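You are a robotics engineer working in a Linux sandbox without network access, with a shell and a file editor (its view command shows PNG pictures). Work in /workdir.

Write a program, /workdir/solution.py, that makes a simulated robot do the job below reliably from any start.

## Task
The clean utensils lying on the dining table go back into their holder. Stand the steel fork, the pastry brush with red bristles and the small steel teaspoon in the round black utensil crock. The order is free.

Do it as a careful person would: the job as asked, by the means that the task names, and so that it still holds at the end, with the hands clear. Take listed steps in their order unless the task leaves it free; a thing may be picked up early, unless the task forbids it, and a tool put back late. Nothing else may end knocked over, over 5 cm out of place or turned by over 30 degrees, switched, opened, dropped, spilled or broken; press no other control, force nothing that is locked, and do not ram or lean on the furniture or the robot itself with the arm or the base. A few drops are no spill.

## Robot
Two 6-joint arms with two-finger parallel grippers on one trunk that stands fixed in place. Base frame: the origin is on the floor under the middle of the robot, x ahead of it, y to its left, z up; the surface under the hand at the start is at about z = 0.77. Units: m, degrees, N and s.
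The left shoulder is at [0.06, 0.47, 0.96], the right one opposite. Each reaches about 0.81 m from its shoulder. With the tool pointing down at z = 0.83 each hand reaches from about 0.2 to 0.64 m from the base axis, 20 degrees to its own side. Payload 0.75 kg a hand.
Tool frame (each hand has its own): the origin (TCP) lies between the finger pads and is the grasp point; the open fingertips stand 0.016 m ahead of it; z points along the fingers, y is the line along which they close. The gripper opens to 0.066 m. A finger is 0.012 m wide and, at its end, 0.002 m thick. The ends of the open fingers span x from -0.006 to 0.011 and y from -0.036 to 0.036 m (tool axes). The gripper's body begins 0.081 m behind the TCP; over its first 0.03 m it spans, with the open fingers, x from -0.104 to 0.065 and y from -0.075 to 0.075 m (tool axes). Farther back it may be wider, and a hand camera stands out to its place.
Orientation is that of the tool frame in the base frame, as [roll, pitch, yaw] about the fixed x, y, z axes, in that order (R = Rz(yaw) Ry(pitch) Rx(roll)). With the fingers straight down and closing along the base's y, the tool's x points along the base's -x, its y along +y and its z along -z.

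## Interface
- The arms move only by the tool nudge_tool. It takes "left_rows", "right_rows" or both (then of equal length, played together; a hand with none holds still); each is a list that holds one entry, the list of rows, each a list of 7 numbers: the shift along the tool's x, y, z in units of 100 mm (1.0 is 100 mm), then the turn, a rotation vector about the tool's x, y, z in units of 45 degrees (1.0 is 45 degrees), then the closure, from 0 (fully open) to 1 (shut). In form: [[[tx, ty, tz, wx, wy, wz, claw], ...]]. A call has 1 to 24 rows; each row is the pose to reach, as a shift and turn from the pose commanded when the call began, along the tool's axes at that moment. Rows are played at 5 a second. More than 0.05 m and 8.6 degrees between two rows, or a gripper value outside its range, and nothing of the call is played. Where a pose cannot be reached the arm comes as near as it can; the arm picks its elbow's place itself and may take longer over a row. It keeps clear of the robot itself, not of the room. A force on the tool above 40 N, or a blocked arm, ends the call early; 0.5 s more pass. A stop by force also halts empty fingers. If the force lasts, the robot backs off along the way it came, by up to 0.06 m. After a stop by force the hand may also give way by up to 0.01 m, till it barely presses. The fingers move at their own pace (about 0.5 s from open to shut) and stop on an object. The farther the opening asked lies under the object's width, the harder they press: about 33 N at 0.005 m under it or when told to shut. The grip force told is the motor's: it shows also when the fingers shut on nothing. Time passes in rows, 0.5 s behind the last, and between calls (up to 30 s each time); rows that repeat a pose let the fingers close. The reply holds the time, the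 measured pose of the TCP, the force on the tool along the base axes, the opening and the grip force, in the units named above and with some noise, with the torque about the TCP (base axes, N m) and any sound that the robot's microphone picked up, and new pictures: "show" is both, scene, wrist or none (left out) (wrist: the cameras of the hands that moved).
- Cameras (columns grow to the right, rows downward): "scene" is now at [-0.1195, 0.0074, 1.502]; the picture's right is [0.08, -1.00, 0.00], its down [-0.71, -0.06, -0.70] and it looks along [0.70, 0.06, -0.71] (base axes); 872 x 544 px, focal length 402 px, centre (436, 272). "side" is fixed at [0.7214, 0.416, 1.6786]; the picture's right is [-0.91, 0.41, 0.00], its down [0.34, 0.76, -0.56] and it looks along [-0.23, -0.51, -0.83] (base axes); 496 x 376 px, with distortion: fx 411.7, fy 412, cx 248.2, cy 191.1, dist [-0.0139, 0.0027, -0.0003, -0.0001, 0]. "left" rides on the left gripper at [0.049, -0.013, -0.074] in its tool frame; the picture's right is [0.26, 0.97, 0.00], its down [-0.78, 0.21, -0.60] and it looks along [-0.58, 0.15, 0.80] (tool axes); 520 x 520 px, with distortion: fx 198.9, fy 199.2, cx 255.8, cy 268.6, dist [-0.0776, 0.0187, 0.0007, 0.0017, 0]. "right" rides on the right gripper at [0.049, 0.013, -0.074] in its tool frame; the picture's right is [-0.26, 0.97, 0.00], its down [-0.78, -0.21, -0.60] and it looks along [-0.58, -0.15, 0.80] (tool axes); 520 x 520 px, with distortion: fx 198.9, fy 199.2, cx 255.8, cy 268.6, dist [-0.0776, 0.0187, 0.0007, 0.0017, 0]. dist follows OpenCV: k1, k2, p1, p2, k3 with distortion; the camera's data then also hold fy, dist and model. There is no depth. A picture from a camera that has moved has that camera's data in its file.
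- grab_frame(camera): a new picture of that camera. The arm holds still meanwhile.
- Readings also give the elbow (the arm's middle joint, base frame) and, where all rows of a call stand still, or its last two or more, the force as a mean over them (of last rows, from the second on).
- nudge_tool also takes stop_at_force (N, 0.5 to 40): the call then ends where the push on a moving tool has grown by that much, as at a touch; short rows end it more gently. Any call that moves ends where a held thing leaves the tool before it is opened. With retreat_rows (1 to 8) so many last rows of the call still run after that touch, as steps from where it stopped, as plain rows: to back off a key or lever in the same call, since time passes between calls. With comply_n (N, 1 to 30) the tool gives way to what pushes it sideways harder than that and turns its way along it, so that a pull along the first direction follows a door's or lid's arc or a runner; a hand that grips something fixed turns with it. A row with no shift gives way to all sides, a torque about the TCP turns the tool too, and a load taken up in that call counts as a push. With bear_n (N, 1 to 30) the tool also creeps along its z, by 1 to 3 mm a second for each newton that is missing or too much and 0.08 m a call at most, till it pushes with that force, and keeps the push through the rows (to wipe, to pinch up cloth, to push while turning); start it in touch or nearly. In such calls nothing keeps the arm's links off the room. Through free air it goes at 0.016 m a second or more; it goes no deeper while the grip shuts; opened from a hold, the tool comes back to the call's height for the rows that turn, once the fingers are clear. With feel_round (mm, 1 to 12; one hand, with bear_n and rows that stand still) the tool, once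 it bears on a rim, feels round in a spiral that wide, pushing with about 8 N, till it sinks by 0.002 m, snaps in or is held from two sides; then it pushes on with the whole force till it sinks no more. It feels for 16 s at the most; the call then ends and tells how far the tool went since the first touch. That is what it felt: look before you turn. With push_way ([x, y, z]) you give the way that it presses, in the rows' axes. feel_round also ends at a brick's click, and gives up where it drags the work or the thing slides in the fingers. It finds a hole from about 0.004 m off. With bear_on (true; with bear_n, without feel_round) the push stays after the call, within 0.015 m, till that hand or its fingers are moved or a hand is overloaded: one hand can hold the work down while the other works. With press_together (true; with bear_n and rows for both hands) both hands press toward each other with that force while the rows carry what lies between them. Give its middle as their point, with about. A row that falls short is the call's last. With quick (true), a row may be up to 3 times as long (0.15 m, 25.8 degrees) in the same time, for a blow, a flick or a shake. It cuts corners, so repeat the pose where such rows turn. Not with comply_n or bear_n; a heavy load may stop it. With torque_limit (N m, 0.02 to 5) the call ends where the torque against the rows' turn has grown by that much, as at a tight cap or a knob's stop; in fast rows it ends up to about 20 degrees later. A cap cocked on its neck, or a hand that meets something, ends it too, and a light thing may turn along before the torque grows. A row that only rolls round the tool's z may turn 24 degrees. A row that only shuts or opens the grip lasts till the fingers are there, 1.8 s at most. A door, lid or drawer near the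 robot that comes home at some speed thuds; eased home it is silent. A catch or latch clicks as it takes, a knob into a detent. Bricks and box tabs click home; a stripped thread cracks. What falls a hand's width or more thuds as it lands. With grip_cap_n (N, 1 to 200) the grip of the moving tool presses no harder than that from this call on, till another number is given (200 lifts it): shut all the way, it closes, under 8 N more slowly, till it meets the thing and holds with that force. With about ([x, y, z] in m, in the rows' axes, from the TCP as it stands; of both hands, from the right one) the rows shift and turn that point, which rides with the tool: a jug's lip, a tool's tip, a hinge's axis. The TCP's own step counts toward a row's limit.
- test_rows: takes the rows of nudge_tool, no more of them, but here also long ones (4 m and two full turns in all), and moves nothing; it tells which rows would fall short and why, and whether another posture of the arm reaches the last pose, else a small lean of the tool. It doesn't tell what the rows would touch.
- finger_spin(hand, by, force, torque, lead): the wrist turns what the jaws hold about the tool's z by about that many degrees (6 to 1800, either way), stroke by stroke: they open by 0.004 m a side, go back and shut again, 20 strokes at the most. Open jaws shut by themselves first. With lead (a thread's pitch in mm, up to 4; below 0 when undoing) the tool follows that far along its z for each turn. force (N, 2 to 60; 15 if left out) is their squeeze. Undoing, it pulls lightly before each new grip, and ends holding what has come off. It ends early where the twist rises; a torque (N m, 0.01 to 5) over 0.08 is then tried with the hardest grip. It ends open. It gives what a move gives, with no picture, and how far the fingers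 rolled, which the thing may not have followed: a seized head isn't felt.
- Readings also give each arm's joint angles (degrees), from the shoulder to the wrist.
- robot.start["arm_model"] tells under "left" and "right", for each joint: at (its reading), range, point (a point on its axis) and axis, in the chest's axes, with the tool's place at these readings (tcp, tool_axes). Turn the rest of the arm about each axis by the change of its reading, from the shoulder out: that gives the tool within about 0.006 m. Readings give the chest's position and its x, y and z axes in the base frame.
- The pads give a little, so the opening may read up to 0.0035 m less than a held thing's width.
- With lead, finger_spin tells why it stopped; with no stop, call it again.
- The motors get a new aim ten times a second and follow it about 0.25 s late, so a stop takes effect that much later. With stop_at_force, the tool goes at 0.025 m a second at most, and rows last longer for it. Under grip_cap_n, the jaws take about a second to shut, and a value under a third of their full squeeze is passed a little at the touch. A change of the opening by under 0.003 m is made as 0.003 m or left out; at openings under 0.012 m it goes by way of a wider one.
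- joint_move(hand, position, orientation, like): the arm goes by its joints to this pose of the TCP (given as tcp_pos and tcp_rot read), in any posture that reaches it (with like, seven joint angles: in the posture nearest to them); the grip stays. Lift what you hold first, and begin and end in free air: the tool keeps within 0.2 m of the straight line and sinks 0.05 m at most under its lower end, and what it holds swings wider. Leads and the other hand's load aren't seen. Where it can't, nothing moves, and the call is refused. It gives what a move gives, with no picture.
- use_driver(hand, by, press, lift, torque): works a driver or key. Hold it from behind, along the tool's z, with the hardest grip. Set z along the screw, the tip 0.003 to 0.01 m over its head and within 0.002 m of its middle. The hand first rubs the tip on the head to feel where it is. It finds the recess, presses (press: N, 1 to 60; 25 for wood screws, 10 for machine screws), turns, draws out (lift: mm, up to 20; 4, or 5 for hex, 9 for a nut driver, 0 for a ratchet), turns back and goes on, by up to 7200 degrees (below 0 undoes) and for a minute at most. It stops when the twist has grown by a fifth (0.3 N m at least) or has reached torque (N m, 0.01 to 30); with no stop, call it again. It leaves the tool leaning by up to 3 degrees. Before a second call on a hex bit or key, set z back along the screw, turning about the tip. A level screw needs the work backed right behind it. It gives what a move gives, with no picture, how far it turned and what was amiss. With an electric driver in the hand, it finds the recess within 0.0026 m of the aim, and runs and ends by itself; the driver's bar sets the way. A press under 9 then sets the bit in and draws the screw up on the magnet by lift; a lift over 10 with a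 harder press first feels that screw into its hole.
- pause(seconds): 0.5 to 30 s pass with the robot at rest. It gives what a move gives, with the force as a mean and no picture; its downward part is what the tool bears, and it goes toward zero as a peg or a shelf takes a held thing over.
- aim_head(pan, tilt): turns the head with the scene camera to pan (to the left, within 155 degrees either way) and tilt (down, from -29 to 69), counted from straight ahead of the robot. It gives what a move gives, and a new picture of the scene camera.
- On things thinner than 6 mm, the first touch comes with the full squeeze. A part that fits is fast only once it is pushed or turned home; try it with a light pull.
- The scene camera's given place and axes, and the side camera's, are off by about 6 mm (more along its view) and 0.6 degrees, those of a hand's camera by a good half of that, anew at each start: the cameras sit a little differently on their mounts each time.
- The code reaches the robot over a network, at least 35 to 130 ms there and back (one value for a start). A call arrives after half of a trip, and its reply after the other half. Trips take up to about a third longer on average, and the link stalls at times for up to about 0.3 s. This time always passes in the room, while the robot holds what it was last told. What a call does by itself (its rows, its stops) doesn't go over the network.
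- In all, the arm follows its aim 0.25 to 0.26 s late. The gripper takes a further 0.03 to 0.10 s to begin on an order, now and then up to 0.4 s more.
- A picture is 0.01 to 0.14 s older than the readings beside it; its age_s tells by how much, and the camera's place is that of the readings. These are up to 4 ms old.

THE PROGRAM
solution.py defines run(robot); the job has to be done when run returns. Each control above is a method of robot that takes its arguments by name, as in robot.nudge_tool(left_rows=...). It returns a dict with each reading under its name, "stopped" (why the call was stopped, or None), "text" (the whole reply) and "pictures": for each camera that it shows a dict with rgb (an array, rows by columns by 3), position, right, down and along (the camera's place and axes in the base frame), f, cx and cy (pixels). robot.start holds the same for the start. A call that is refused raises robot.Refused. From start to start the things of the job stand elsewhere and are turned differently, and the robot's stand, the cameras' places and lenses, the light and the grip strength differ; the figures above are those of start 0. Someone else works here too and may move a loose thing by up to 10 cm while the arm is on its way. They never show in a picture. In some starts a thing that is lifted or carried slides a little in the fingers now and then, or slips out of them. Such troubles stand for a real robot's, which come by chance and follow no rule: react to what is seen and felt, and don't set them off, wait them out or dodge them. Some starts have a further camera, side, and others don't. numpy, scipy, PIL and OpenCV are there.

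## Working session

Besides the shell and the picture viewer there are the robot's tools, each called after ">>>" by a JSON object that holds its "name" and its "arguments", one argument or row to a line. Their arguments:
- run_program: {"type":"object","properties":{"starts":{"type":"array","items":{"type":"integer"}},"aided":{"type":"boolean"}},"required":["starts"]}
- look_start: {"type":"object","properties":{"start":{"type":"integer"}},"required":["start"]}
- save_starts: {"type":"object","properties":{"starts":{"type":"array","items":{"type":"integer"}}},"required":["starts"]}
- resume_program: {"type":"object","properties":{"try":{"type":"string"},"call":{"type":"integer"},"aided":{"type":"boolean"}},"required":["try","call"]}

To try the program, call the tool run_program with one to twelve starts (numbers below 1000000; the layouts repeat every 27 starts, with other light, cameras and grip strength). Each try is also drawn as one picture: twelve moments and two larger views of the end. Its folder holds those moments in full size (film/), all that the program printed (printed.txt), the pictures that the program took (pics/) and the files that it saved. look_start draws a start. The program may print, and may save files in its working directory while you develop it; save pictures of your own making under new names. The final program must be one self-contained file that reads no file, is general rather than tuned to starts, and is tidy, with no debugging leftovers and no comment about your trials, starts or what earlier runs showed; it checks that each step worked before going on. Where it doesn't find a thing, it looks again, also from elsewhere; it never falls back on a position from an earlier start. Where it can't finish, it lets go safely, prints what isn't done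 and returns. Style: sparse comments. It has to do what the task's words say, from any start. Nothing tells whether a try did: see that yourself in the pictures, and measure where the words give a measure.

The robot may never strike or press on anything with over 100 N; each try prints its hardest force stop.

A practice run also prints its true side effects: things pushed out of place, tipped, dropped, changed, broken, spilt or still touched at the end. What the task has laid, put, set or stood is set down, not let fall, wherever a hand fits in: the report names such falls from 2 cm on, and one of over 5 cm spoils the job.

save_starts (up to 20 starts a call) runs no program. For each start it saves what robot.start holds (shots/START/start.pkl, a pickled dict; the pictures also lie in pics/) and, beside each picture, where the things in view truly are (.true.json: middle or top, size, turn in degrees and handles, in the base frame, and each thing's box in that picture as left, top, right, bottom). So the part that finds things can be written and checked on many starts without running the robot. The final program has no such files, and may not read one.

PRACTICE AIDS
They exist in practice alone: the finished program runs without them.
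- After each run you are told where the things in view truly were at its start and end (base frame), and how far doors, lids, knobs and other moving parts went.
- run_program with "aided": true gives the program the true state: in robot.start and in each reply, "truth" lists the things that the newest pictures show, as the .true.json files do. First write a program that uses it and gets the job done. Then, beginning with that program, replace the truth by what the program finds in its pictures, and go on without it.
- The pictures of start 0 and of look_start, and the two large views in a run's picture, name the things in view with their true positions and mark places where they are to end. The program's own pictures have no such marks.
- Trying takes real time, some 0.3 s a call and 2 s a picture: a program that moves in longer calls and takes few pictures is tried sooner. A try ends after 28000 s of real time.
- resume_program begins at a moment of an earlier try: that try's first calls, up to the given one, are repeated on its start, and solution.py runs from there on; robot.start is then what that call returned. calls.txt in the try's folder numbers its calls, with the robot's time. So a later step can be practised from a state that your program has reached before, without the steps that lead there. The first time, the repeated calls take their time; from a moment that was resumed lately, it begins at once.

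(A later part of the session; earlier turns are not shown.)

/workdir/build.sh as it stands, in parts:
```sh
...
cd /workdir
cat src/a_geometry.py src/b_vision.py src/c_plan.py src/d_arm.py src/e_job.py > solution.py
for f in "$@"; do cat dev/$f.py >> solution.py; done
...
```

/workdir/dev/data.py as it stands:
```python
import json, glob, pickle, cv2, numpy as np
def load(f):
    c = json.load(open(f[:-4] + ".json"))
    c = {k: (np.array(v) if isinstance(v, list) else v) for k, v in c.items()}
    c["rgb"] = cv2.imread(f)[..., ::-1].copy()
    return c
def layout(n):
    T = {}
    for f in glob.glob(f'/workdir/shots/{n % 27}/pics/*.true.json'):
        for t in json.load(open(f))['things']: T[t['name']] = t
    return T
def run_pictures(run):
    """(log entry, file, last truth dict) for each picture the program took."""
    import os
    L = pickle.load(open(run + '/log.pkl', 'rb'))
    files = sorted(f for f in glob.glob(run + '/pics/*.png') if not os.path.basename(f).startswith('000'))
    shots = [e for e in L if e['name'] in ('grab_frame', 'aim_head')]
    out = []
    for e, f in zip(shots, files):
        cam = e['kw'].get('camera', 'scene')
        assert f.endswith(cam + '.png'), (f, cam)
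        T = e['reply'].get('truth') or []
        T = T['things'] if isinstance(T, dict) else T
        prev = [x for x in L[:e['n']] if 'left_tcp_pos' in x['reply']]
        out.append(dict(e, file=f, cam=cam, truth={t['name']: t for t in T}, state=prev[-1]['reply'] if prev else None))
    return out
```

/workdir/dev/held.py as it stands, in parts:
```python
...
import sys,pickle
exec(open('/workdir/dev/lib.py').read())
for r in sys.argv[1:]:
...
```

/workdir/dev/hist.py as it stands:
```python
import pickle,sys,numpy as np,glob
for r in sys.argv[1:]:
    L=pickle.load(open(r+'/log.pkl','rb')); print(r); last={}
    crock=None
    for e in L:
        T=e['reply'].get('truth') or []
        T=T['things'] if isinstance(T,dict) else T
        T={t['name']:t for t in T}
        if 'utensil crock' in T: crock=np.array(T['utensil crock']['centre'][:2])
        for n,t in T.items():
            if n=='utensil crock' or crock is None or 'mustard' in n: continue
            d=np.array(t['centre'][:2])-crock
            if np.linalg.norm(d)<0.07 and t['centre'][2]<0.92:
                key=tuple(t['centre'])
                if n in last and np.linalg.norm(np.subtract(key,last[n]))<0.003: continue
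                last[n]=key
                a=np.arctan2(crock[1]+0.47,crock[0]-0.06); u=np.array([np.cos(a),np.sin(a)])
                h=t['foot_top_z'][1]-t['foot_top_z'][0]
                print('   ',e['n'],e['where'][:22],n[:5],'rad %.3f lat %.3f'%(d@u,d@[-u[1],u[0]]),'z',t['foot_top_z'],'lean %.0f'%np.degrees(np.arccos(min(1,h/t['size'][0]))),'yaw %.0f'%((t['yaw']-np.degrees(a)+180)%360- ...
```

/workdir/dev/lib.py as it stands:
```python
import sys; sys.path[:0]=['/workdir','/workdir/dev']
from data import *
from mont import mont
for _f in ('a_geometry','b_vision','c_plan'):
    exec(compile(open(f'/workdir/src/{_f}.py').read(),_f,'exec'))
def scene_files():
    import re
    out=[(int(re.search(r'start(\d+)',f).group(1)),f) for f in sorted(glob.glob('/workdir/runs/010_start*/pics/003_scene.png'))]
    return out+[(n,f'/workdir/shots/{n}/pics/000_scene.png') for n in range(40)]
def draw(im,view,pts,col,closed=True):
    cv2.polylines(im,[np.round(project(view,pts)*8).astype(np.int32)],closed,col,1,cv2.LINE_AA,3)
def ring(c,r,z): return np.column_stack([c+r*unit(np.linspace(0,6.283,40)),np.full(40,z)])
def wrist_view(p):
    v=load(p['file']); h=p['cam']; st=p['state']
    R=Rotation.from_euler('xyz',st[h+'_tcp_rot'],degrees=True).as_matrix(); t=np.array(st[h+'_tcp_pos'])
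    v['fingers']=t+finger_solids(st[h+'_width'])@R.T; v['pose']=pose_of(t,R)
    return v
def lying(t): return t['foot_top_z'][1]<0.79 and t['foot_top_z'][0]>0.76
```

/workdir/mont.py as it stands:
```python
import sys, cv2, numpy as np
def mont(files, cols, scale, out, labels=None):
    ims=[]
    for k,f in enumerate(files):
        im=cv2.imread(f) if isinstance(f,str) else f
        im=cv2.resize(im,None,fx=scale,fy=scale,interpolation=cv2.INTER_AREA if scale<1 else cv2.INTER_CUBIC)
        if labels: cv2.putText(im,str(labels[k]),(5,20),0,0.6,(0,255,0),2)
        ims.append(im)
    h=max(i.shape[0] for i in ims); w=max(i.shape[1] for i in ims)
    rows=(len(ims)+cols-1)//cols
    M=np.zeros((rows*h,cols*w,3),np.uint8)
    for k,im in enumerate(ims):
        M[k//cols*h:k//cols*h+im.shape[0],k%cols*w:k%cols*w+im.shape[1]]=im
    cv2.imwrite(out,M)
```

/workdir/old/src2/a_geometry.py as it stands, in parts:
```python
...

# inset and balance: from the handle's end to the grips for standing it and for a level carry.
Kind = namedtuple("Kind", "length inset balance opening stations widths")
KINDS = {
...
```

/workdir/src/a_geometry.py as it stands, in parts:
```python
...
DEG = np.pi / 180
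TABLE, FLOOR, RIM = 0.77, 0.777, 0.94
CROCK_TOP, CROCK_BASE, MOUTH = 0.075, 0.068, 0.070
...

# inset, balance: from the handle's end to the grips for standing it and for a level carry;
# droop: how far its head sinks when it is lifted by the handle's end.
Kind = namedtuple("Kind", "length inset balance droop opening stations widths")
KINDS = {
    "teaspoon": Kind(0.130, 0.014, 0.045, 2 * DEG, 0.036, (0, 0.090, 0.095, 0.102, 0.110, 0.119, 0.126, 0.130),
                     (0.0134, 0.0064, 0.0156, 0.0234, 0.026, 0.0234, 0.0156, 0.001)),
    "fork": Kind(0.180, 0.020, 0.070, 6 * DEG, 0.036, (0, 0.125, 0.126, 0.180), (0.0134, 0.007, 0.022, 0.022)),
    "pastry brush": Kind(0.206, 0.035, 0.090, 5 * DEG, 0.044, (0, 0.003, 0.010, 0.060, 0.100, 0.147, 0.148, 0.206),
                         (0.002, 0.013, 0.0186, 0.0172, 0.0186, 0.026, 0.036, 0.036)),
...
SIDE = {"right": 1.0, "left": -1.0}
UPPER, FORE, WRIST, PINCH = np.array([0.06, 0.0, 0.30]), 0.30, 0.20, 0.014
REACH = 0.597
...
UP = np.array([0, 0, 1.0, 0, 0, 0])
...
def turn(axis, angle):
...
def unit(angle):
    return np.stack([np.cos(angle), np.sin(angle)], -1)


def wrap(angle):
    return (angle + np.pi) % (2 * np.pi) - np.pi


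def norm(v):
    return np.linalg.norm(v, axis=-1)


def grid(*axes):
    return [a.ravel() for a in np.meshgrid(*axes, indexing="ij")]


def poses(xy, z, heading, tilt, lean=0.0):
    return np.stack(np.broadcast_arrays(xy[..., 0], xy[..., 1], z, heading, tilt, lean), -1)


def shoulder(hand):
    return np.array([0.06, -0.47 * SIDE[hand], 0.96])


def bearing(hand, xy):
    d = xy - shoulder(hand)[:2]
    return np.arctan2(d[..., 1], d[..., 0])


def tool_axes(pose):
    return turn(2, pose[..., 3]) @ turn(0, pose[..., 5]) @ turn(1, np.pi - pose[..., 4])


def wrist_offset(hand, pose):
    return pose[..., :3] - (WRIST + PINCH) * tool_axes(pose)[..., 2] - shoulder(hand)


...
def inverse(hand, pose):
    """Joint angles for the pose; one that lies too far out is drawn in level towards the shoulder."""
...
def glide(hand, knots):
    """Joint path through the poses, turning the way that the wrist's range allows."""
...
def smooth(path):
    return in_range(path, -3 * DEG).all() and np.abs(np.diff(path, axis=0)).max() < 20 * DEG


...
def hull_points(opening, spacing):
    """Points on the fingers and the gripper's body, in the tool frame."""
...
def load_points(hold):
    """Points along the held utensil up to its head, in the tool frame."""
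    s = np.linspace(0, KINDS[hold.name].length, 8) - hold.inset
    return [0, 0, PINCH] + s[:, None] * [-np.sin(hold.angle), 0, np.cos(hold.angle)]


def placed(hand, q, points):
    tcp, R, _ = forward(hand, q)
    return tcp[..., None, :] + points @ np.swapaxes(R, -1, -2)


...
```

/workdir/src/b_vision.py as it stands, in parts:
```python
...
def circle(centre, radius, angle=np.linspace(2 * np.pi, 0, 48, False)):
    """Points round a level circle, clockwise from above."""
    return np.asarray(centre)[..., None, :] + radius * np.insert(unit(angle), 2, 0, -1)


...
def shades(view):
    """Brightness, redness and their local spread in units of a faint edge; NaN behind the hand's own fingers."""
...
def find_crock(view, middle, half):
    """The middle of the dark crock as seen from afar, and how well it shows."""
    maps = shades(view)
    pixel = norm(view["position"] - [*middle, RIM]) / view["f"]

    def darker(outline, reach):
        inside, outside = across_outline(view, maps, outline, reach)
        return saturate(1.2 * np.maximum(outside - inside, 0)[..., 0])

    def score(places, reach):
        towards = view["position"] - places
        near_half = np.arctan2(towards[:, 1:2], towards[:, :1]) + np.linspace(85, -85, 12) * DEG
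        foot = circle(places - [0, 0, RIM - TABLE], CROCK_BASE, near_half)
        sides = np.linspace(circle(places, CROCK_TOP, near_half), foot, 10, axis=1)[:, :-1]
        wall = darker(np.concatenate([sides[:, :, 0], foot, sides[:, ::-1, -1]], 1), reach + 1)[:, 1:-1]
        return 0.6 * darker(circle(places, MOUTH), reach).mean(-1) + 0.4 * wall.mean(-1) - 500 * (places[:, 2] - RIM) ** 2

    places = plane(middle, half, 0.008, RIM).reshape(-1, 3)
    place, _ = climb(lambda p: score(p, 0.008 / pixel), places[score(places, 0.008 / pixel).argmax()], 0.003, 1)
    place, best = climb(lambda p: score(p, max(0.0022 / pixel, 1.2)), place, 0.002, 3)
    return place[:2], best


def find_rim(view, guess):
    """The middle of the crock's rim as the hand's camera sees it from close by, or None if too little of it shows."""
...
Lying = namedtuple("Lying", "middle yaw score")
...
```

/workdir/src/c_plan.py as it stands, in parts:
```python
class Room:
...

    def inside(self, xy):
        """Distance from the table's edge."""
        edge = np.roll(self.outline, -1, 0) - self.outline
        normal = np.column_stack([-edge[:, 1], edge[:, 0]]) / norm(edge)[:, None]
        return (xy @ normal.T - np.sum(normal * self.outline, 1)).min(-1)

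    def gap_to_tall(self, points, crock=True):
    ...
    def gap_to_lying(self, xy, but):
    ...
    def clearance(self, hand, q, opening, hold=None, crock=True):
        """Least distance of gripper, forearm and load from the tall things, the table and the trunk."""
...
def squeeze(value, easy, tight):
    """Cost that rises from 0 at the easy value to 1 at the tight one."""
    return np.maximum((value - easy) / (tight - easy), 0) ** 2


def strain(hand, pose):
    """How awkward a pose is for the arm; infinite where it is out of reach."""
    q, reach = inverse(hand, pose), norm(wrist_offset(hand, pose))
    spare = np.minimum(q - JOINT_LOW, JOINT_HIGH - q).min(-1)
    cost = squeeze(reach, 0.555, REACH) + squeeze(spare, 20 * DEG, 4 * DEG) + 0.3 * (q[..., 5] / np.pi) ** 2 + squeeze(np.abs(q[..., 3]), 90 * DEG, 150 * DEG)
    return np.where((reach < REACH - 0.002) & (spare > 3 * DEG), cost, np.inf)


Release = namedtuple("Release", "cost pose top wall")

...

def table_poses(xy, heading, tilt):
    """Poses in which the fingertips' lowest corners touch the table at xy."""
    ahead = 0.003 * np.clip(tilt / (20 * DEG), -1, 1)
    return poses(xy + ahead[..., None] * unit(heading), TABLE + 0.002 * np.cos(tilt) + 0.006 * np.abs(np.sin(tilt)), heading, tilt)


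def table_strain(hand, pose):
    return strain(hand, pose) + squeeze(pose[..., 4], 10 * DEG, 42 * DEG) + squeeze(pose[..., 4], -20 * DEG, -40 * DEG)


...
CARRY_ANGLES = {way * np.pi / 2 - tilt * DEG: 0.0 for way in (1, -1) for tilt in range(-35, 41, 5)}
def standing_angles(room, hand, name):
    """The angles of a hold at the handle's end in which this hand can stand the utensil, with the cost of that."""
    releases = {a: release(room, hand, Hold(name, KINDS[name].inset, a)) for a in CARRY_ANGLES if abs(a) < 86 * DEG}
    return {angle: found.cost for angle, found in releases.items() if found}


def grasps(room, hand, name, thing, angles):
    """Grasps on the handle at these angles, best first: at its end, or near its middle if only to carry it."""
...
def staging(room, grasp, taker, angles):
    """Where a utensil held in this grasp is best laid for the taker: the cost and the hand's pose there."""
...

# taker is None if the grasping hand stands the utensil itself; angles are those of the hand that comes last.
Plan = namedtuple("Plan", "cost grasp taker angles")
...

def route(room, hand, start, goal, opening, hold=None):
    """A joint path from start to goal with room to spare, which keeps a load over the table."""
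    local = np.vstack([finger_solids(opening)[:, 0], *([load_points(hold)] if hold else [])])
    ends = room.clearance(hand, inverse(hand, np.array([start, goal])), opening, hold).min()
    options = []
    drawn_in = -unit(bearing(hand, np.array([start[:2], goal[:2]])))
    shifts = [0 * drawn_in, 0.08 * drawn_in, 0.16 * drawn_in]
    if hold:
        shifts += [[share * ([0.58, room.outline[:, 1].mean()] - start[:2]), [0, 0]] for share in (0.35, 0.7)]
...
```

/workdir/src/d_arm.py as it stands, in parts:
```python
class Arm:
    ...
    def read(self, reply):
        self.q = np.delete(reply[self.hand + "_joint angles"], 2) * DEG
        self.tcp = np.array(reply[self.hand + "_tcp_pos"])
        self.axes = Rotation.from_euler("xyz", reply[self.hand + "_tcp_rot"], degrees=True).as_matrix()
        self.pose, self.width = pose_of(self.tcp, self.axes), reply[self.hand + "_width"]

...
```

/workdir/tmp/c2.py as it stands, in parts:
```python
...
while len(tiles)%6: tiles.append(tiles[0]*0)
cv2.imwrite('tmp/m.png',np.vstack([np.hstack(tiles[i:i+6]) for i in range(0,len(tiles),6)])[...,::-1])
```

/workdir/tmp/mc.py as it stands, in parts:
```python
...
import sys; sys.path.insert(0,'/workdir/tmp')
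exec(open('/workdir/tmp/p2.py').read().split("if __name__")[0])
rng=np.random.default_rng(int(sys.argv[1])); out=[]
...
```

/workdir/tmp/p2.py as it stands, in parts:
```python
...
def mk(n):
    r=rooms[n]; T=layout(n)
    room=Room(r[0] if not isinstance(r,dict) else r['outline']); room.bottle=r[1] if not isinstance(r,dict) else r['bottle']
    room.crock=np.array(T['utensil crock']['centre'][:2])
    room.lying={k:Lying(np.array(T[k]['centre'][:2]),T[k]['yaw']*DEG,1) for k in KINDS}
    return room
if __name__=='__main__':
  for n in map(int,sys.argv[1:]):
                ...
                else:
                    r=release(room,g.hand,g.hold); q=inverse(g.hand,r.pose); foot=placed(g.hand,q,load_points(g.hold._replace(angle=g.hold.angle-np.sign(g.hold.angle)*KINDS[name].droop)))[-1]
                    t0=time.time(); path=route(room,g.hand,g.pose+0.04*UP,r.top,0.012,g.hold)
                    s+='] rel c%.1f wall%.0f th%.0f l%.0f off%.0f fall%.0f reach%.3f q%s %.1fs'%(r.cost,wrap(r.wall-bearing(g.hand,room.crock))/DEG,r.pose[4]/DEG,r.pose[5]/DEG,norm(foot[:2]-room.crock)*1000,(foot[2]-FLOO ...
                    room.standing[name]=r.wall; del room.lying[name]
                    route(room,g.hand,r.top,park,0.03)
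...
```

```bash
cd /workdir && python3 dev/held.py runs/015_*; python3 dev/hist.py runs/015_start162; cat tmp/mc.txt
```

```text
start162 te l  0 b  54 slant  -16 true(sign by b)  -16 mid plan 0.038 true 0.032 lat -0.004 foot z plan 0.845 true 0.840 crock s1.00 z0.942 wrist-true [-3. 13.] scene-true [-7. -3.]
start162 fo l -9 b -64 slant    9 true(sign by b)    1 mid plan 0.040 true 0.040 lat 0.014 foot z plan 0.794 true 0.796 crock s1.00 z0.936 wrist-true [  8. -20.] scene-true [-8. -3.]
start162 pa l -8 b  80 slant    5 true(sign by b)   12 mid plan 0.047 true 0.021 lat -0.014 foot z plan 0.807 true 0.812 crock s0.00 z0.940 wrist-true [-7. -3.] scene-true [-7. -3.]
start164 te l  0 b  60 slant  -16 true(sign by b)   -9 mid plan 0.038 true 0.044 lat -0.001 foot z plan 0.840 true 0.840 crock s1.00 z0.935 wrist-true [ 3. -8.] scene-true [0. 3.]
start164 fo l  9 b -65 slant    9 true(sign by b)    7 mid plan 0.040 true 0.040 lat -0.006 foot z plan 0.806 true 0.803 crock s1.00 z0.949 wrist-true [-2.  0.] scene-true [0. 3.]
start164 pa l-13 b -75 slant    1 true(sign by b)   -2 mid plan 0.041 true 0.043 lat -0.005 foot z plan 0.789 true 0.788 crock s1.00 z0.930 wrist-true [15. -4.] scene-true [0. 3.]
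start170 te l -0 b  60 slant  -16 true(sign by b)  -14 mid plan 0.037 true 0.022 lat 0.010 foot z plan 0.849 true 0.834 crock s1.00 z0.950 wrist-true [8. 9.] scene-true [-4.  5.]
start170 fo l  9 b -65 slant    9 true(sign by b)   14 mid plan 0.040 true 0.049 lat 0.009 foot z plan 0.799 true 0.811 crock s0.00 z0.940 wrist-true [-4.  5.] scene-true [-4.  5.]
start170 pa l  9 b  85 slant  -10 true(sign by b)   -6 mid plan 0.044 true 0.053 lat 0.013 foot z plan 0.794 true 0.803 crock s0.00 z0.940 wrist-true [-5.  5.] scene-true [-5.  5.]
start177 fo l  0 b -75 slant  -13 true(sign by b)  -19 mid plan 0.041 true 0.029 lat -0.001 foot z plan 0.794 true 0.799 crock s1.00 z0.939 wrist-true [-2. -3.] scene-true [  8. -10.]
start177 pa l -9 b  75 slant    9 true(sign by b)   14 mid plan 0.044 true 0.043 lat 0.009 foot z plan 0.782 true 0.788 crock s0.00 z0.940 wrist-true [  9. -10.] scene-true [  9. -10.]
start178 te l  1 b  70 slant   14 true(sign by b)   16 mid plan 0.021 true 0.021 lat -0.008 foot z plan 0.802 true 0.797 crock s0.00 z0.940 wrist-true [-0. -3.] scene-true [-0. -3.]
start178 fo l -0 b  65 slant  -13 true(sign by b)   -6 mid plan 0.042 true 0.045 lat -0.006 foot z plan 0.800 true 0.800 crock s1.00 z0.940 wrist-true [-2.  9.] scene-true [-1. -2.]
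start178 pa l  9 b -65 slant    9 true(sign by b)    5 mid plan 0.045 true 0.054 lat -0.008 foot z plan 0.794 true 0.796 crock s1.00 z0.949 wrist-true [-3. -8.] scene-true [ 2. -3.]
start186 te l  0 b -60 slant   16 true(sign by b)   15 mid plan 0.039 true 0.041 lat -0.009 foot z plan 0.843 true 0.845 crock s1.00 z0.939 wrist-true [-8.  8.] scene-true [13.  5.]
start186 pa l  9 b  65 slant   -9 true(sign by b)   -3 mid plan 0.044 true 0.040 lat 0.001 foot z plan 0.796 true 0.786 crock s1.00 z0.934 wrist-true [10. -4.] scene-true [15.  4.]
runs/015_start162
    75 stand>move teasp rad -0.030 lat -0.012 z [0.84, 0.967] lean 12 yaw 25 tilt 106
    77 stand>let_go>grip teasp rad -0.040 lat -0.025 z [0.774, 0.9] lean 14 yaw 48 tilt 107
    125 stand>move fork rad -0.027 lat 0.032 z [0.822, 1.004] lean 0 yaw -95 tilt 92
    126 stand>move fork rad -0.028 lat 0.031 z [0.796, 0.978] lean 0 yaw -97 tilt 91
    128 stand>let_go>grip fork rad -0.029 lat 0.027 z [0.774, 0.956] lean 0 yaw -98 tilt 91
    129 stand>move fork rad -0.030 lat 0.021 z [0.774, 0.954] lean 0 yaw 152 tilt 90
    149 stand>move fork rad 0.010 lat 0.000 z [0.774, 0.919] lean 36 yaw 153 tilt 52
    152 stand>move pastr rad -0.005 lat -0.022 z [0.815, 1.023] lean 0 yaw 120 tilt 79
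    153 stand>move pastr rad -0.005 lat -0.025 z [0.812, 1.019] lean 0 yaw 119 tilt 78
    155 stand>let_go>grip pastr rad 0.015 lat -0.039 z [0.81, 1.001] lean 22 yaw 131 tilt 63
0 te len0.70 risk0.01  6 13 9 17
0 fo len0.47 risk0.00  2 11 9 1
0 pa len0.65 risk0.00  NONE(0.70 -0.25 y119) 9 8 3
1 te len0.53 risk0.00  2 2 NONE(0.62 -0.19 y-107) 8
1 fo len0.51 risk0.00  3 3 4 5
1 pa len0.59 risk0.00  NONE(0.60 -0.23 y-108) 4 1 1
2 te len0.70 risk0.00  NONE(0.69 -0.12 y126) 7 8 6
2 fo len0.49 risk0.00  2 7 4 NONE(0.68 -0.20 y99)
2 pa len0.62 risk0.00  5 10 5 3
3 te len0.56 risk0.00  5 16 NONE(0.54 -0.24 y-103) NONE(0.57 -0.17 y-107)
3 fo len0.49 risk0.01  1 1 2 1
3 pa len0.60 risk0.00  5 3 4 4
4 te len0.54 risk0.01  NONE(0.61 -0.07 y75) NONE(0.57 -0.14 y22) 4 3
4 fo len0.48 risk0.03  7 4 NONE(0.66 -0.13 y153) NONE(0.52 -0.18 y79)
4 pa len0.72 risk0.02  3 3 6 1
5 te len0.57 risk0.00  1 8 1 7
5 fo len0.61 risk0.00  7 3 5 NONE(0.50 -0.17 y-148)
5 pa len0.59 risk0.00  23 8 2 1
6 te len0.53 risk0.00  8 NONE(0.65 -0.27 y-95) 5 NONE(0.85 -0.18 y5)
6 fo len0.58 risk0.00  NONE(0.62 -0.23 y-89) 1 4 1
6 pa len0.65 risk0.00  1 1 1 1
7 te len0.74 risk0.00  7 4 8 5
7 fo len0.64 risk0.00  NONE(0.57 -0.23 y-113) 8 0 1
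7 pa len0.69 risk0.00  3 3 4 4
8 te len0.52 risk0.01  8 NONE(0.59 -0.09 y105) 7 8
8 fo len0.50 risk0.00  1 3 4 10
8 pa len0.58 risk0.08  5 6 3 3
9 te len0.54 risk0.00  8 8 NONE(0.60 -0.20 y92) NONE(0.59 -0.15 y-89)
9 fo len0.51 risk0.02  3 2 3 1
9 pa len0.66 risk0.01  4 3 1 3
10 te len0.68 risk0.01  13 6 4 4
10 fo len0.54 risk0.05  NONE(0.48 -0.14 y-160) 1 NONE(0.50 -0.13 y-133) 3
10 pa len0.55 risk0.02  9 NONE(0.48 -0.32 y175) NONE(0.53 -0.11 y-158) 0
11 te len0.64 risk0.03  4 4 9 4
11 fo len0.52 risk0.20  2 1 OFF 5
11 pa len0.52 risk0.10  13 1 3 5
12 te len0.41 risk0.34  5 OFF 4 6
12 fo len0.52 risk0.08  4 5 4 1
12 pa len0.66 risk0.70  1 1 1 3
13 te len0.65 risk0.00  7 NONE(0.70 -0.28 y118) NONE(0.72 -0.17 y105) NONE(0.61 -0.15 y29)
13 fo len0.46 risk0.03  NONE(0.50 -0.21 y-106) 1 2 0
13 pa len0.74 risk0.04  3 3 3 0
14 te len0.61 risk0.02  8 NONE(0.67 -0.26 y97) 3 NONE(0.75 -0.34 y-95)
14 fo len0.55 risk0.02  4 5 5 NONE(0.56 -0.21 y30)
14 pa len0.71 risk0.35  2 0 NONE(0.64 -0.39 y-141) 3
15 te len0.64 risk0.01  4 NONE(0.52 -0.26 y-171) 6 4
15 fo len0.50 risk0.06  2 2 2 4
15 pa len0.62 risk0.09  2 3 1 1
16 te len0.76 risk0.00  7 25 8 10
16 fo len0.63 risk0.01  4 1 1 1
16 pa len0.74 risk0.05  4 2 2 4
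17 te len0.42 risk0.00  3 10 6 24
17 fo len0.53 risk0.00  1 5 5 1
17 pa len0.68 risk0.02  4 3 1 1
18 te len0.44 risk0.03  2 5 8 4
18 fo len0.52 risk0.05  3 1 1 2
18 pa len0.47 risk0.09  1 2 6 1
19 te len0.66 risk0.01  NONE(0.49 -0.29 y-73) 4 4 5
19 fo len0.54 risk0.05  3 4 0 1
19 pa len0.68 risk0.02  4 1 4 4
20 te len0.69 risk0.04  12 NONE(0.50 -0.18 y-66) 2 4
20 fo len0.53 risk0.07  4 2 5 2
20 pa len0.79 risk0.30  8 4 4 1
21 te len0.65 risk0.00  7 15 7 NONE(0.65 -0.19 y-105)
21 fo len0.56 risk0.00  NONE(0.63 -0.30 y-73) 3 2 1
21 pa len0.63 risk0.00  NONE(0.65 -0.18 y-95) 1 1 3
22 te len0.56 risk0.10  5 4 2 4
22 fo len0.56 risk0.08  1 NONE(0.60 -0.11 y-13) 6 3
22 pa len0.63 risk0.21  3 3 5 1
23 te len0.63 risk0.00  13 12 5 7
23 fo len0.65 risk0.00  1 9 3 5
23 pa len0.52 risk0.00  NONE(0.66 -0.27 y91) 3 1 7
24 te len0.55 risk0.00  5 NONE(0.68 -0.10 y13) 7 5
24 fo len0.52 risk0.00  4 3 1 1
24 pa len0.70 risk0.03  5 3 1 16
25 te len0.75 risk0.03  5 7 3 3
25 fo len0.70 risk0.04  1 2 3 1
25 pa len0.71 risk0.19  7 0 2 4
26 te len0.54 risk0.01  5 4 5 NONE(0.55 -0.11 y30)
26 fo len0.55 risk0.09  NONE(0.48 -0.17 y43) 1 30 2
26 pa len0.56 risk0.01  3 5 7 2
```

```bash
cd /workdir && grep -h -B3 "left the tool" runs/015_start164/trace.txt runs/015_start162/trace.txt runs/015_start186/trace.txt | grep -v "^#\|^  " | sed 's/; the comm.*//; s/(right hand): the held thing//' | cut -c1-150; grep -h "# plan\|# release\|# rim\|# survey" runs/015_start170/trace.txt | head -24
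```

```text
38 stand>pick>move r t71 rows 8 [0.4246 0.0806 0.8132] h60 t29.7 l0.6 F12 w0.0106 g33   6.9s
39 stand>travel r t75 rows 18 [0.5422 -0.0233 0.9081] h96 t11.1 l-37.5 F2 w0.0000 g26 stopped in row 16  left the tool
--
142 relay>pick>grip r t283 rows 3 [0.5560 0.0389 0.7758] h37 t39.6 l0.1 F11 w0.0167 g33   3.5s
143 relay>pick>move r t285 rows 8 [0.5523 0.0375 0.8101] h37 t38.9 l0.2 F21 w0.0167 g33   5.7s
144 relay>lay_down>travel r t289 rows 14 [0.5158 -0.0001 0.8095] h57 t39.0 l0.0 F5 w0.0000 g25 stopped in row 12  left the tool
--
170 relay>pick>grip r t333 rows 3 [0.5196 0.0128 0.7761] h51 t30.7 l0.3 F7 w0.0169 g32   4.4s
171 relay>pick>move r t335 rows 9 [0.5218 0.0137 0.8184] h51 t31.2 l0.1 F11 w0.0000 g26 stopped in row 9  left the tool
--
190 relay>pick>grip r t370 rows 3 [0.5158 0.0149 0.7732] h-120 t-30.2 l-0.3 F9 w0.0165 g33   4.0s
191 relay>pick>move r t372 rows 7 [0.5127 0.0128 0.8002] h-120 t-28.7 l-0.8 F10 w0.0165 g33   5.9s
192 relay>lay_down>travel r t375 rows 14 [0.4657 -0.0459 0.8036] h-95 t-29.0 l-0.7 F5 w0.0000 g22 stopped in row 11  left the tool
--
207 stand>pick>grip r t402 rows 3 [0.4769 -0.0052 0.7752] h74 t14.8 l0.8 F10 w0.0163 g34   4.2s
208 stand>pick>move r t405 rows 7 [0.4747 -0.0079 0.8025] h75 t13.6 l1.3 F8 w0.0000 g25 stopped in row 7  left the tool
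--
46 stand>pick>look_closely>look grab_frame {'camera': 'right'} te [0.445, 0.139, 0.772] y52 z[0.77, 0.775] 1.8s
47 stand>pick>grip r t96 rows 3 [0.4165 0.0833 0.7713] h49 t29.8 l-0.5 F11 w0.0000 g26 stopped in row 3  left the tool
--
38 stand>pick>move r t74 rows 8 [0.4207 -0.0293 0.8110] h-78 t-30.2 l-1.1 F9 w0.0110 g20   5.3s
39 stand>travel r t77 rows 19 [0.4912 -0.0563 0.8871] h-51 t-30.7 l28.4 F3 w0.0000 g16 stopped in row 12  left the tool
--
80 relay>pick>grip l t162 rows 3 [0.4775 0.1092 0.7731] h-2 t0.4 l0.2 F6 w0.0166 g20   3.2s
81 relay>pick>move l t165 rows 8 [0.4779 0.1083 0.8132] h-2 t0.4 l0.1 F18 w0.0000 g16 stopped in row 8 (left hand): the held thing left the tool
# survey [ 0.684 -0.072] {te(0.568 0.229 y-15 s0.54) fo(0.450 -0.085 y97 s0.59) pa(0.542 0.080 y-95 s0.55)} 0.6419
# plan 7.1503 l c7.2 [0.5213 0.2412 0.7743 h-15 t25] te in14.0 b65 None
# release c9.2 [0.6625 -0.0440 0.9528 h128 t-75] w128 te in17.9 b65
# rim [ 0.691  -0.0795  0.937 ]
# survey [ 0.6865 -0.0725] {te(0.570 0.227 y-13 s0.52) fo(0.450 -0.085 y97 s0.59) pa(0.542 0.080 y-95 s0.55)} 0.6353
# plan 7.2132 l c7.2 [0.5233 0.2385 0.7743 h167 t-25] te in14.0 b-65 None
# release c6.4 [0.6605 -0.0274 0.9544 h-60 t79] w120 te in13.7 b-65
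# rim [ 0.7   -0.114  0.947]
# survey [ 0.686 -0.072] {te(0.571 0.225 y-13 s0.52) fo(0.450 -0.085 y97 s0.59) pa(0.542 0.080 y-95 s0.55)} 0.6365
# plan 8.1085 l c0.0 [0.5518 0.2293 0.7720 h-13 t0] te in45.0 b90 right
# survey [ 0.686 -0.072] {te(0.430 0.126 y56 s0.51) fo(0.450 -0.085 y97 s0.59) pa(0.542 0.080 y-95 s0.55)} 0.6373
# plan 5.5372 r c5.5 [0.4027 0.0866 0.7747 h56 t30] te in14.0 b60 None
# release c5.2 [0.6340 -0.0720 0.9522 h-180 t-74] w-180 te in14.0 b60
# rim [ 0.6975 -0.068   0.9505]
# release c5.2 [0.6455 -0.0680 0.9522 h-180 t-74] w-180 te in14.0 b60
# survey [ 0.686 -0.072] {fo(0.450 -0.085 y97 s0.59) pa(0.542 0.080 y-95 s0.55)} 0.6330
# plan 1.2756 r c1.3 [0.4581 -0.1517 0.7743 h-83 t-25] fo in20.0 b-65 None
# release c1.1 [0.6933 -0.1278 0.9541 h52 t68] w-82 fo in18.7 b-65
# rim None
# survey [ 0.6845 -0.072 ] {pa(0.542 0.080 y-95 s0.55)} 0.6157
# plan 3.3060 l c3.3 [0.5479 0.1465 0.7725 h-95 t5] pa in35.0 b85 None
# release c3.0 [0.6921 -0.0141 0.9592 h128 t-90] w83 pa in35.3 b85
# rim None
# survey [ 0.684  -0.0705] {} 0.5329
```

```bash
cd /workdir && cat > tmp/c3.py <<'EOF'
exec(open('/workdir/dev/lib.py').read())
tiles=[]
for r in sorted(glob.glob('/workdir/runs/'+sys.argv[1]+'_*')):
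    P=run_pictures(r)
    for i,p in enumerate(P):
        if 'rim' not in p.get('data',{}): continue
        sc=[q for q in P[:i] if 'survey' in q.get('data',{})][-1]['data']['survey'][0]
        v=wrist_view(p); im=v['rgb'].copy(); m=find_rim(v,sc)
        if len(sys.argv)>2 and m is not None and norm(m[:2]-sc)<0.02: continue
        draw(im,v,circle([*sc,RIM],CROCK_TOP),(255,255,0))
        if m is not None: draw(im,v,circle(m,CROCK_TOP),(0,255,0))
        im=cv2.resize(im,(300,300),interpolation=cv2.INTER_AREA); cv2.putText(im,r[-3:]+' %d'%p['n'],(3,15),0,0.5,(0,255,255)); tiles.append(im)
while len(tiles)%4: tiles.append(tiles[0]*0)
cv2.imwrite('tmp/m.png',np.vstack([np.hstack(tiles[i:i+4]) for i in range(0,len(tiles),4)])[...,::-1])
EOF
python3 tmp/c3.py 015 bad
```

```text
(no output)
```

View /workdir/tmp/m.png

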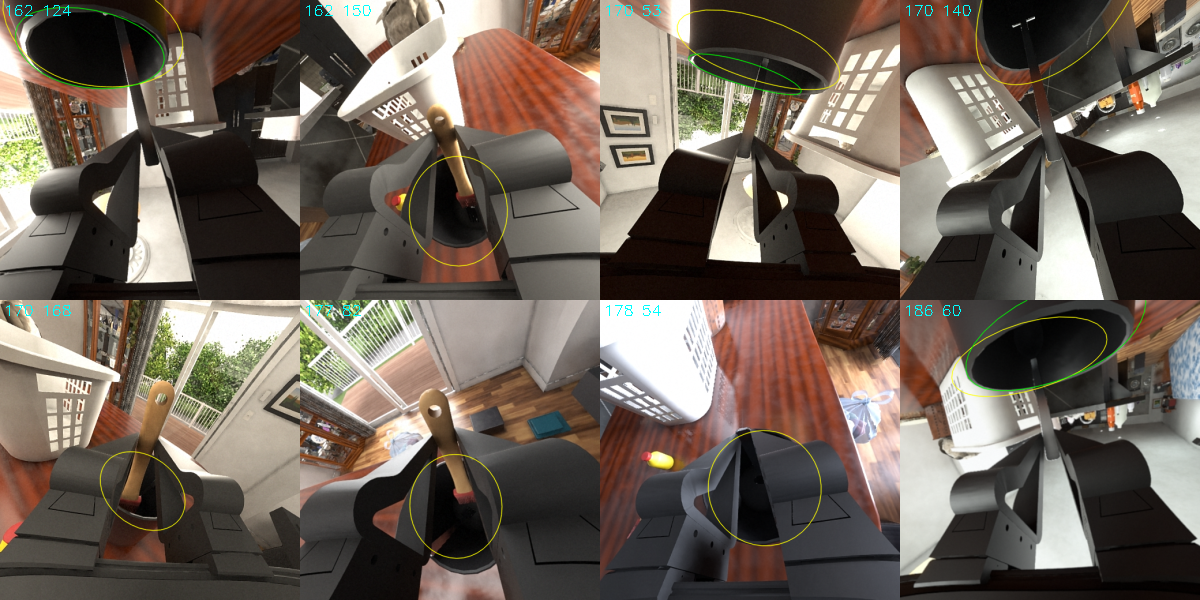

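```bash
cd /workdir && python3 - <<'EOF'
s=open('src/a_geometry.py').read()
s=s.replace('''# inset, balance: from the handle's end to the grips for standing it and for a level carry;
# droop: how far its head sinks when it is lifted by the handle's end.
Kind = namedtuple("Kind", "length inset balance droop opening stations widths")''','''# inset and balance: from the handle's end to the grips for standing it and for a level carry.
Kind = namedtuple("Kind", "length inset balance opening stations widths")''')
s=s.replace(" 2 * DEG, 0.036,"," 0.036,").replace(" 6 * DEG, 0.036,"," 0.036,").replace(" 5 * DEG, 0.044,"," 0.044,")
open('src/a_geometry.py','w').write(s)

s=open('src/b_vision.py').read()
s=s.replace('''    maps = shades(view)

    def edges(places, reach):''','''    if view["position"][2] < RIM + 0.06:
        return None
    maps = shades(view)

    def edges(places, reach):''')
open('src/b_vision.py','w').write(s)

s=open('src/c_plan.py').read()
s=s.replace('''    def inside(self, xy):''','''    def shift(self, by):
        """Take over the offset between two cameras' views of the same things."""
        self.crock, self.bottle = self.crock + by, None if self.bottle is None else self.bottle + by
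        self.lying = {name: thing._replace(middle=thing.middle + by) for name, thing in self.lying.items()}

    def inside(self, xy):''')
a=s.index('Release = '); b=s.index('def table_poses')
s=s[:a]+'''# foot and head: where the utensil's lower and upper end come to rest, from the crock's axis.
Release = namedtuple("Release", "cost pose top foot head")


def release(room, hand, hold, like=None):
    """How to let the held utensil down into the crock, already leaning towards a free part of the wall near its foot."""
    kind = KINDS[hold.name]
    drop, short = kind.length - hold.inset, kind.length < RIM - FLOOR
    heading, slant, offset, aside = grid(np.arange(0, 360, 6) * DEG, np.array([-16, -12, 12, 16] if short else [-15, -12, 12, 15]) * DEG,
                                         (0.012, 0.020) if short else (0.008, 0.016), [0] if short else (-0.026, 0, 0.026))
    wall, outward = unit(heading + np.pi * (slant > 0)), bearing(hand, room.crock)
    foot = offset[:, None] * wall + aside[:, None] * unit(heading + np.pi / 2)
    head = foot + (np.sqrt(0.065 ** 2 - aside ** 2) - offset)[:, None] * wall
    pose = poses(room.crock + foot + drop * np.abs(np.sin(slant))[:, None] * wall, FLOOR + drop * np.cos(slant),
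                 outward + wrap(heading - outward), slant - hold.angle)
    cost = 0.6 * (offset < offset.max()) + (1.2 if short else 0.6) * (np.abs(slant) < slant.max()) + 0.4 * (aside != 0)
    cost += 0.5 * squeeze(np.abs(pose[:, 4]), 60 * DEG, 85 * DEG) + 1.0 * (short and hold.angle < 0)
    for name, other in room.standing.items():
        apart = norm(np.linspace(foot - other.foot, head - other.head, 4)).min(0)
        cost += (1.5 if name == "teaspoon" else 1) * squeeze(apart, 0.036, 0.018)
    if like is not None:
        cost += (norm(wrap(pose[:, 3:] - like[3:])) / (15 * DEG)) ** 2 + (norm(pose[:, :2] - like[:2]) / 0.04) ** 2
    keep = np.flatnonzero(norm(wrist_offset(hand, pose)) < REACH + (0.01 if like is not None else -0.015))
    keep = keep[np.argsort(cost[keep])[:500]]
    pose, wall, foot, head, cost = pose[keep], wall[keep], foot[keep], head[keep], cost[keep]

    local = hull_points(kind.widths[3] + 0.01, 0.013) - [0, 0, PINCH]
    points = pose[:, None, :3] + local[local[:, 2] > -0.155] @ np.swapaxes(tool_axes(pose), 1, 2)
    xy = points[..., :2] - room.crock
    below = RIM * (np.abs(norm(xy) - (MOUTH + CROCK_TOP) / 2) < 0.010)
    for name, other in room.standing.items():
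        below = np.maximum(below, (FLOOR + KINDS[name].length) * (norm(xy - other.head) < 0.025))
    fall = (below + 0.005 - points[..., 2]).max(-1, initial=0.003)
    pose[:, 2] += fall
    cost += strain(hand, pose) + (fall / 0.032) ** 2 + (fall > 0.048)
    for k in np.argsort(cost)[:20]:
        if not np.isfinite(cost[k]) or fall[k] > 0.075:
            continue
        top = pose[k] + [*-0.4 * foot[k], RIM + 0.035 - FLOOR - fall[k], 0, 0, 0]
        path = glide(hand, [top, pose[k]])
        stray = norm(placed(hand, path, load_points(hold))[:, -1, :2] - room.crock).max()
        if smooth(path) and stray < 0.04 and room.clearance(hand, path, 0.02, crock=False).min() > 0.02:
            return Release(cost[k], pose[k], top, foot[k], head[k])
    return None


'''+s[b:]
a=s.index('# taker is None'); b=s.index('def route')
s=s[:a]+'''# spot: where the fingertips come down, along and across the utensil from its middle.
Shove = namedtuple("Shove", "cost hand pose spot stroke")


def crowding(room, name, middle, yaw):
    """How badly a utensil would lie there for taking it."""
    body = middle[..., None, :] + np.linspace(-0.5, 0.5, 7)[:, None] * KINDS[name].length * unit(yaw)[..., None, :]
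    tall = room.gap_to_tall(np.insert(body, 2, TABLE, -1))
    reach = np.min([norm(middle - shoulder(hand)[:2]) for hand in SIDE], 0)
    cost = 3 * squeeze(tall, 0.12, 0.04).mean(-1) + squeeze(tall.min(-1), 0.015, 0.0) + squeeze(reach, 0.55, 0.62)
    return cost + squeeze(room.inside(body).min(-1), 0.06, 0.02) + squeeze(room.gap_to_lying(body, name).min(-1), 0.025, 0.0)


def shove(room, name):
    """A stroke of the shut fingertips that rakes the utensil out of a place where it cannot be grasped."""
    kind, thing = KINDS[name], room.lying[name]
    share, side, slew, length = grid(np.linspace(-0.42, 0.42, 7), (1, -1), np.array([-35, 0, 35]) * DEG, (0.05, 0.09))
    spot = np.column_stack([share * kind.length, -side * np.interp((share + 0.5) * kind.length, kind.stations, kind.widths) / 2])
    start = thing.middle + spot @ turn(2, -thing.yaw)[:2, :2]
    way, yaw = thing.yaw + side * np.pi / 2 + slew, thing.yaw
    stroke = length[:, None] * unit(way)
    for _ in range(5):
        yaw = yaw + length / 5 * np.sin(way - yaw) * share / (kind.length * (share ** 2 + 0.08))
    gain = crowding(room, name, start + stroke - spot[:, :1] * unit(yaw), yaw) - crowding(room, name, thing.middle, np.array(thing.yaw))
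    k, heading, tilt = grid(np.flatnonzero(gain < -0.3), np.arange(0, 360, 15) * DEG, np.array([-35, -20, 0, 20, 38]) * DEG)
    first, last = table_poses(start[k], heading, tilt), table_poses(start[k] + stroke[k], heading, tilt)
    options = []
    for hand in SIDE:
        cost = gain[k] + table_strain(hand, first) + strain(hand, last) + squeeze(np.abs(slew[k]), 0, 50 * DEG)
        cost += sum(1.5 * (norm(first[:, :2] - other[:2]) < 0.02) for other in room.failed)
        keep = np.flatnonzero(np.isfinite(cost))
        keep = keep[np.argsort(cost[keep])[:1500]]
        gap = np.min([room.clearance(hand, inverse(hand, pose[keep]), 0.02) for pose in (first, first + 0.08 * UP, last)], 0)
        options += [Shove(cost[i] + 2 * squeeze(g, 0.04, 0.018), hand, first[i], spot[k[i]], stroke[k[i]]) for i, g in zip(keep, gap) if g > 0.01]
    return min(options, key=lambda option: option.cost, default=None)


# taker is None if the grasping hand stands the utensil itself; angles are those of the hand that comes last.
Plan = namedtuple("Plan", "cost grasp taker angles")


def plan(room, name):
    """The easiest next grasp for a utensil: to stand it, or to lay it where it can be taken well."""
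    thing = room.lying[name]
    takers = {hand: angles for hand in SIDE if (angles := standing_angles(room, hand, name))}
    plans = [Plan(g.cost, g, None, angles) for hand, angles in takers.items() for g in grasps(room, hand, name, thing, angles)[:1]]
    for hand, (taker, angles) in itertools.product(SIDE, takers.items()):
        options = {}
        for grasp in grasps(room, hand, name, thing, CARRY_ANGLES):
            options.setdefault((grasp.hold.angle > 0, round(grasp.pose[4] / (25 * DEG))), grasp)
        for grasp in list(options.values())[:4]:
            if grasp.cost + RELAY_COST + min(angles.values()) < min([p.cost for p in plans], default=np.inf):
                plans.append(Plan(grasp.cost + RELAY_COST + staging(room, grasp, taker, angles)[0], grasp, taker, angles))
                if hand != taker and plans[-1].cost > 15:
                    cost = grasp.cost + 15 + staging(room, grasp, taker, CARRY_ANGLES)[0]
                    plans.append(Plan(cost, grasp, taker, CARRY_ANGLES))
    return min((p for p in plans if np.isfinite(p.cost)), key=lambda p: p.cost, default=None)


RELAY_COST = 2.0


'''+s[b:]
open('src/c_plan.py','w').write(s)
s=open('tmp/p2.py').read()
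s=s.replace("g.hold._replace(angle=g.hold.angle-np.sign(g.hold.angle)*KINDS[name].droop)","g.hold").replace("wrap(r.wall-bearing","wrap(np.arctan2(*r.head[::-1])-bearing").replace("room.standing[name]=r.wall","room.standing[name]=r").replace("th%.0f l%.0f off","th%.0f lam%.0f off").replace("r.pose[5]/DEG","(r.pose[4]+g.hold.angle)/DEG")
open('tmp/p2.py','w').write(s)
EOF
cat > tmp/sh.py <<'EOF'
import re,time
exec(open('/workdir/tmp/p2.py').read().split("if __name__")[0])
cases=[(15,'teaspoon',0.633,0.086,71),(24,'fork',0.649,0.084,74)]
for l in open('/workdir/tmp/mc.txt'):
    for m in re.finditer(r'NONE\((\S+) (\S+) y(\S+)\)',l): cases.append((int(l.split()[0]),[k for k in KINDS if k[:2]==l.split()[1]][0],*map(float,m.groups())))
for n,name,x,y,yaw in cases[int(sys.argv[1])::2]:
    room=mk(n)
    for k in list(KINDS)[:list(KINDS).index(name)]: del room.lying[k]
    room.lying[name]=Lying(np.array([x,y]),yaw*DEG,1); s='%d %s d%.3f r%.2f'%(n,name[:2],norm(room.crock-[x,y]),norm(shoulder('right')[:2]-[x,y]))
    for _ in range(3):
        t0=time.time(); p=shove(room,name)
        if p is None: s+=' NO SHOVE'; break
        th=room.lying[name]; L=KINDS[name].length; share=p.spot[0]/L; yw=th.yaw; way=np.arctan2(*p.stroke[::-1])
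        for _ in range(5): yw+=norm(p.stroke)/5*np.sin(way-yw)*share/(L*(share**2+0.08))
        room.lying[name]=Lying(th.middle+p.spot[0]*(unit(th.yaw)-unit(yw))+p.stroke,yw,1)
        s+=' [%.1fs %s c%.1f t%.0f sh%.2f l%.2f]'%(time.time()-t0,p.hand[0],p.cost,p.pose[4]/DEG,share,norm(p.stroke))
        g=[g.cost for h in SIDE for g in grasps(room,h,name,room.lying[name],CARRY_ANGLES)[:1]]
        if g: s+=' grasp %.1f'%min(g); 
        if g and min(g)<8: break
    print(s,flush=True)
EOF
(python3 tmp/sh.py 0 > tmp/pa.txt &  python3 tmp/sh.py 1 > tmp/pb.txt; wait); cat tmp/pa.txt tmp/pb.txt
```

```text
15 te d0.457 r0.80 [0.1s l c-1.2 t38 sh-0.00 l0.09] grasp 0.7
0 pa d0.086 r0.68 [0.1s r c2.8 t-35 sh-0.28 l0.09] grasp 0.9
1 pa d0.099 r0.59 [0.1s r c0.7 t-20 sh0.42 l0.05] [0.2s r c0.4 t-20 sh0.42 l0.09] [0.2s r c0.6 t38 sh0.42 l0.05]
2 fo d0.096 r0.68 [0.0s r c-0.4 t-35 sh0.14 l0.09] grasp 0.7
3 te d0.122 r0.59 [0.1s r c-1.1 t-35 sh-0.00 l0.09] grasp 0.0
4 te d0.080 r0.61 [0.1s r c2.0 t-35 sh-0.42 l0.09] [0.2s r c0.1 t-35 sh-0.42 l0.09] grasp 1.1
4 fo d0.094 r0.54 [0.2s r c1.4 t-35 sh0.14 l0.09] grasp 0.1
6 te d0.074 r0.62 [0.1s r c-0.3 t-35 sh0.42 l0.09] [0.1s r c-0.3 t-35 sh0.42 l0.09] grasp 2.6
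6 fo d0.107 r0.61 [0.1s r c-1.1 t-35 sh-0.14 l0.09] grasp 0.1
8 te d0.101 r0.65 [0.1s r c-1.5 t-35 sh-0.00 l0.09] grasp 0.0
9 te d0.114 r0.62 [0.1s r c-2.0 t-35 sh-0.00 l0.09] grasp 0.0
10 fo d0.106 r0.56 [0.1s r c1.2 t-35 sh-0.14 l0.09] grasp 0.0
10 pa d0.122 r0.59 [0.1s r c2.1 t-35 sh0.42 l0.09] grasp 0.4
13 te d0.158 r0.72 NO SHOVE
13 fo d0.109 r0.51 [0.1s r c-0.4 t-35 sh-0.14 l0.09] grasp 0.0
14 te d0.164 r0.70 NO SHOVE
14 pa d0.085 r0.59 [0.1s r c1.6 t-35 sh0.42 l0.05] [0.1s r c3.5 t-35 sh0.42 l0.05] [0.2s r c-0.3 t-35 sh0.42 l0.05]
19 te d0.080 r0.47 [0.2s r c0.7 t-35 sh-0.42 l0.09] grasp 0.5
21 te d0.091 r0.65 [0.1s r c3.3 t38 sh-0.42 l0.09] grasp 3.4
21 pa d0.098 r0.66 [0.1s r c0.2 t-35 sh-0.14 l0.09] grasp 1.4
23 pa d0.085 r0.63 [0.1s r c1.6 t-35 sh-0.42 l0.09] grasp 0.5
26 te d0.102 r0.61 NO SHOVE
24 fo d0.261 r0.81 [0.0s l c-0.7 t38 sh0.14 l0.09] grasp 0.6
1 te d0.101 r0.63 [0.1s r c1.2 t-35 sh-0.14 l0.09] grasp 0.1
2 te d0.136 r0.72 [0.0s r c-1.4 t38 sh0.14 l0.09] grasp 1.5
3 te d0.110 r0.53 [0.1s r c-0.5 t-35 sh-0.00 l0.09] grasp 0.0
4 te d0.140 r0.68 NO SHOVE
4 fo d0.095 r0.69 [0.0s r c3.7 t38 sh0.42 l0.09] [0.1s r c-0.5 t-35 sh0.42 l0.09] [0.1s r c-1.6 t-20 sh0.42 l0.09] grasp 2.6
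5 fo d0.098 r0.53 [0.1s r c-2.8 t-20 sh0.42 l0.09] grasp 1.3
6 te d0.149 r0.84 NO SHOVE
7 fo d0.093 r0.56 [0.1s r c-0.3 t-35 sh-0.14 l0.09] grasp 0.0
9 te d0.096 r0.60 [0.1s r c1.1 t-35 sh-0.42 l0.09] grasp 0.2
10 fo d0.104 r0.53 [0.1s r c-0.1 t-35 sh0.14 l0.09] grasp 0.1
10 pa d0.101 r0.45 [0.1s r c-0.6 t-35 sh0.42 l0.09] [0.1s r c0.4 t-20 sh0.42 l0.09] grasp 4.5
13 te d0.107 r0.67 NO SHOVE
13 te d0.116 r0.64 NO SHOVE
14 te d0.104 r0.65 NO SHOVE
14 fo d0.116 r0.56 [0.1s r c0.2 t-35 sh-0.14 l0.09] grasp 0.0
15 te d0.096 r0.51 NO SHOVE
20 te d0.086 r0.53 NO SHOVE
21 fo d0.103 r0.59 [0.1s r c-0.2 t-35 sh0.14 l0.09] grasp 0.1
22 fo d0.134 r0.65 NO SHOVE
24 te d0.076 r0.72 NO SHOVE
26 fo d0.081 r0.52 NO SHOVE
```

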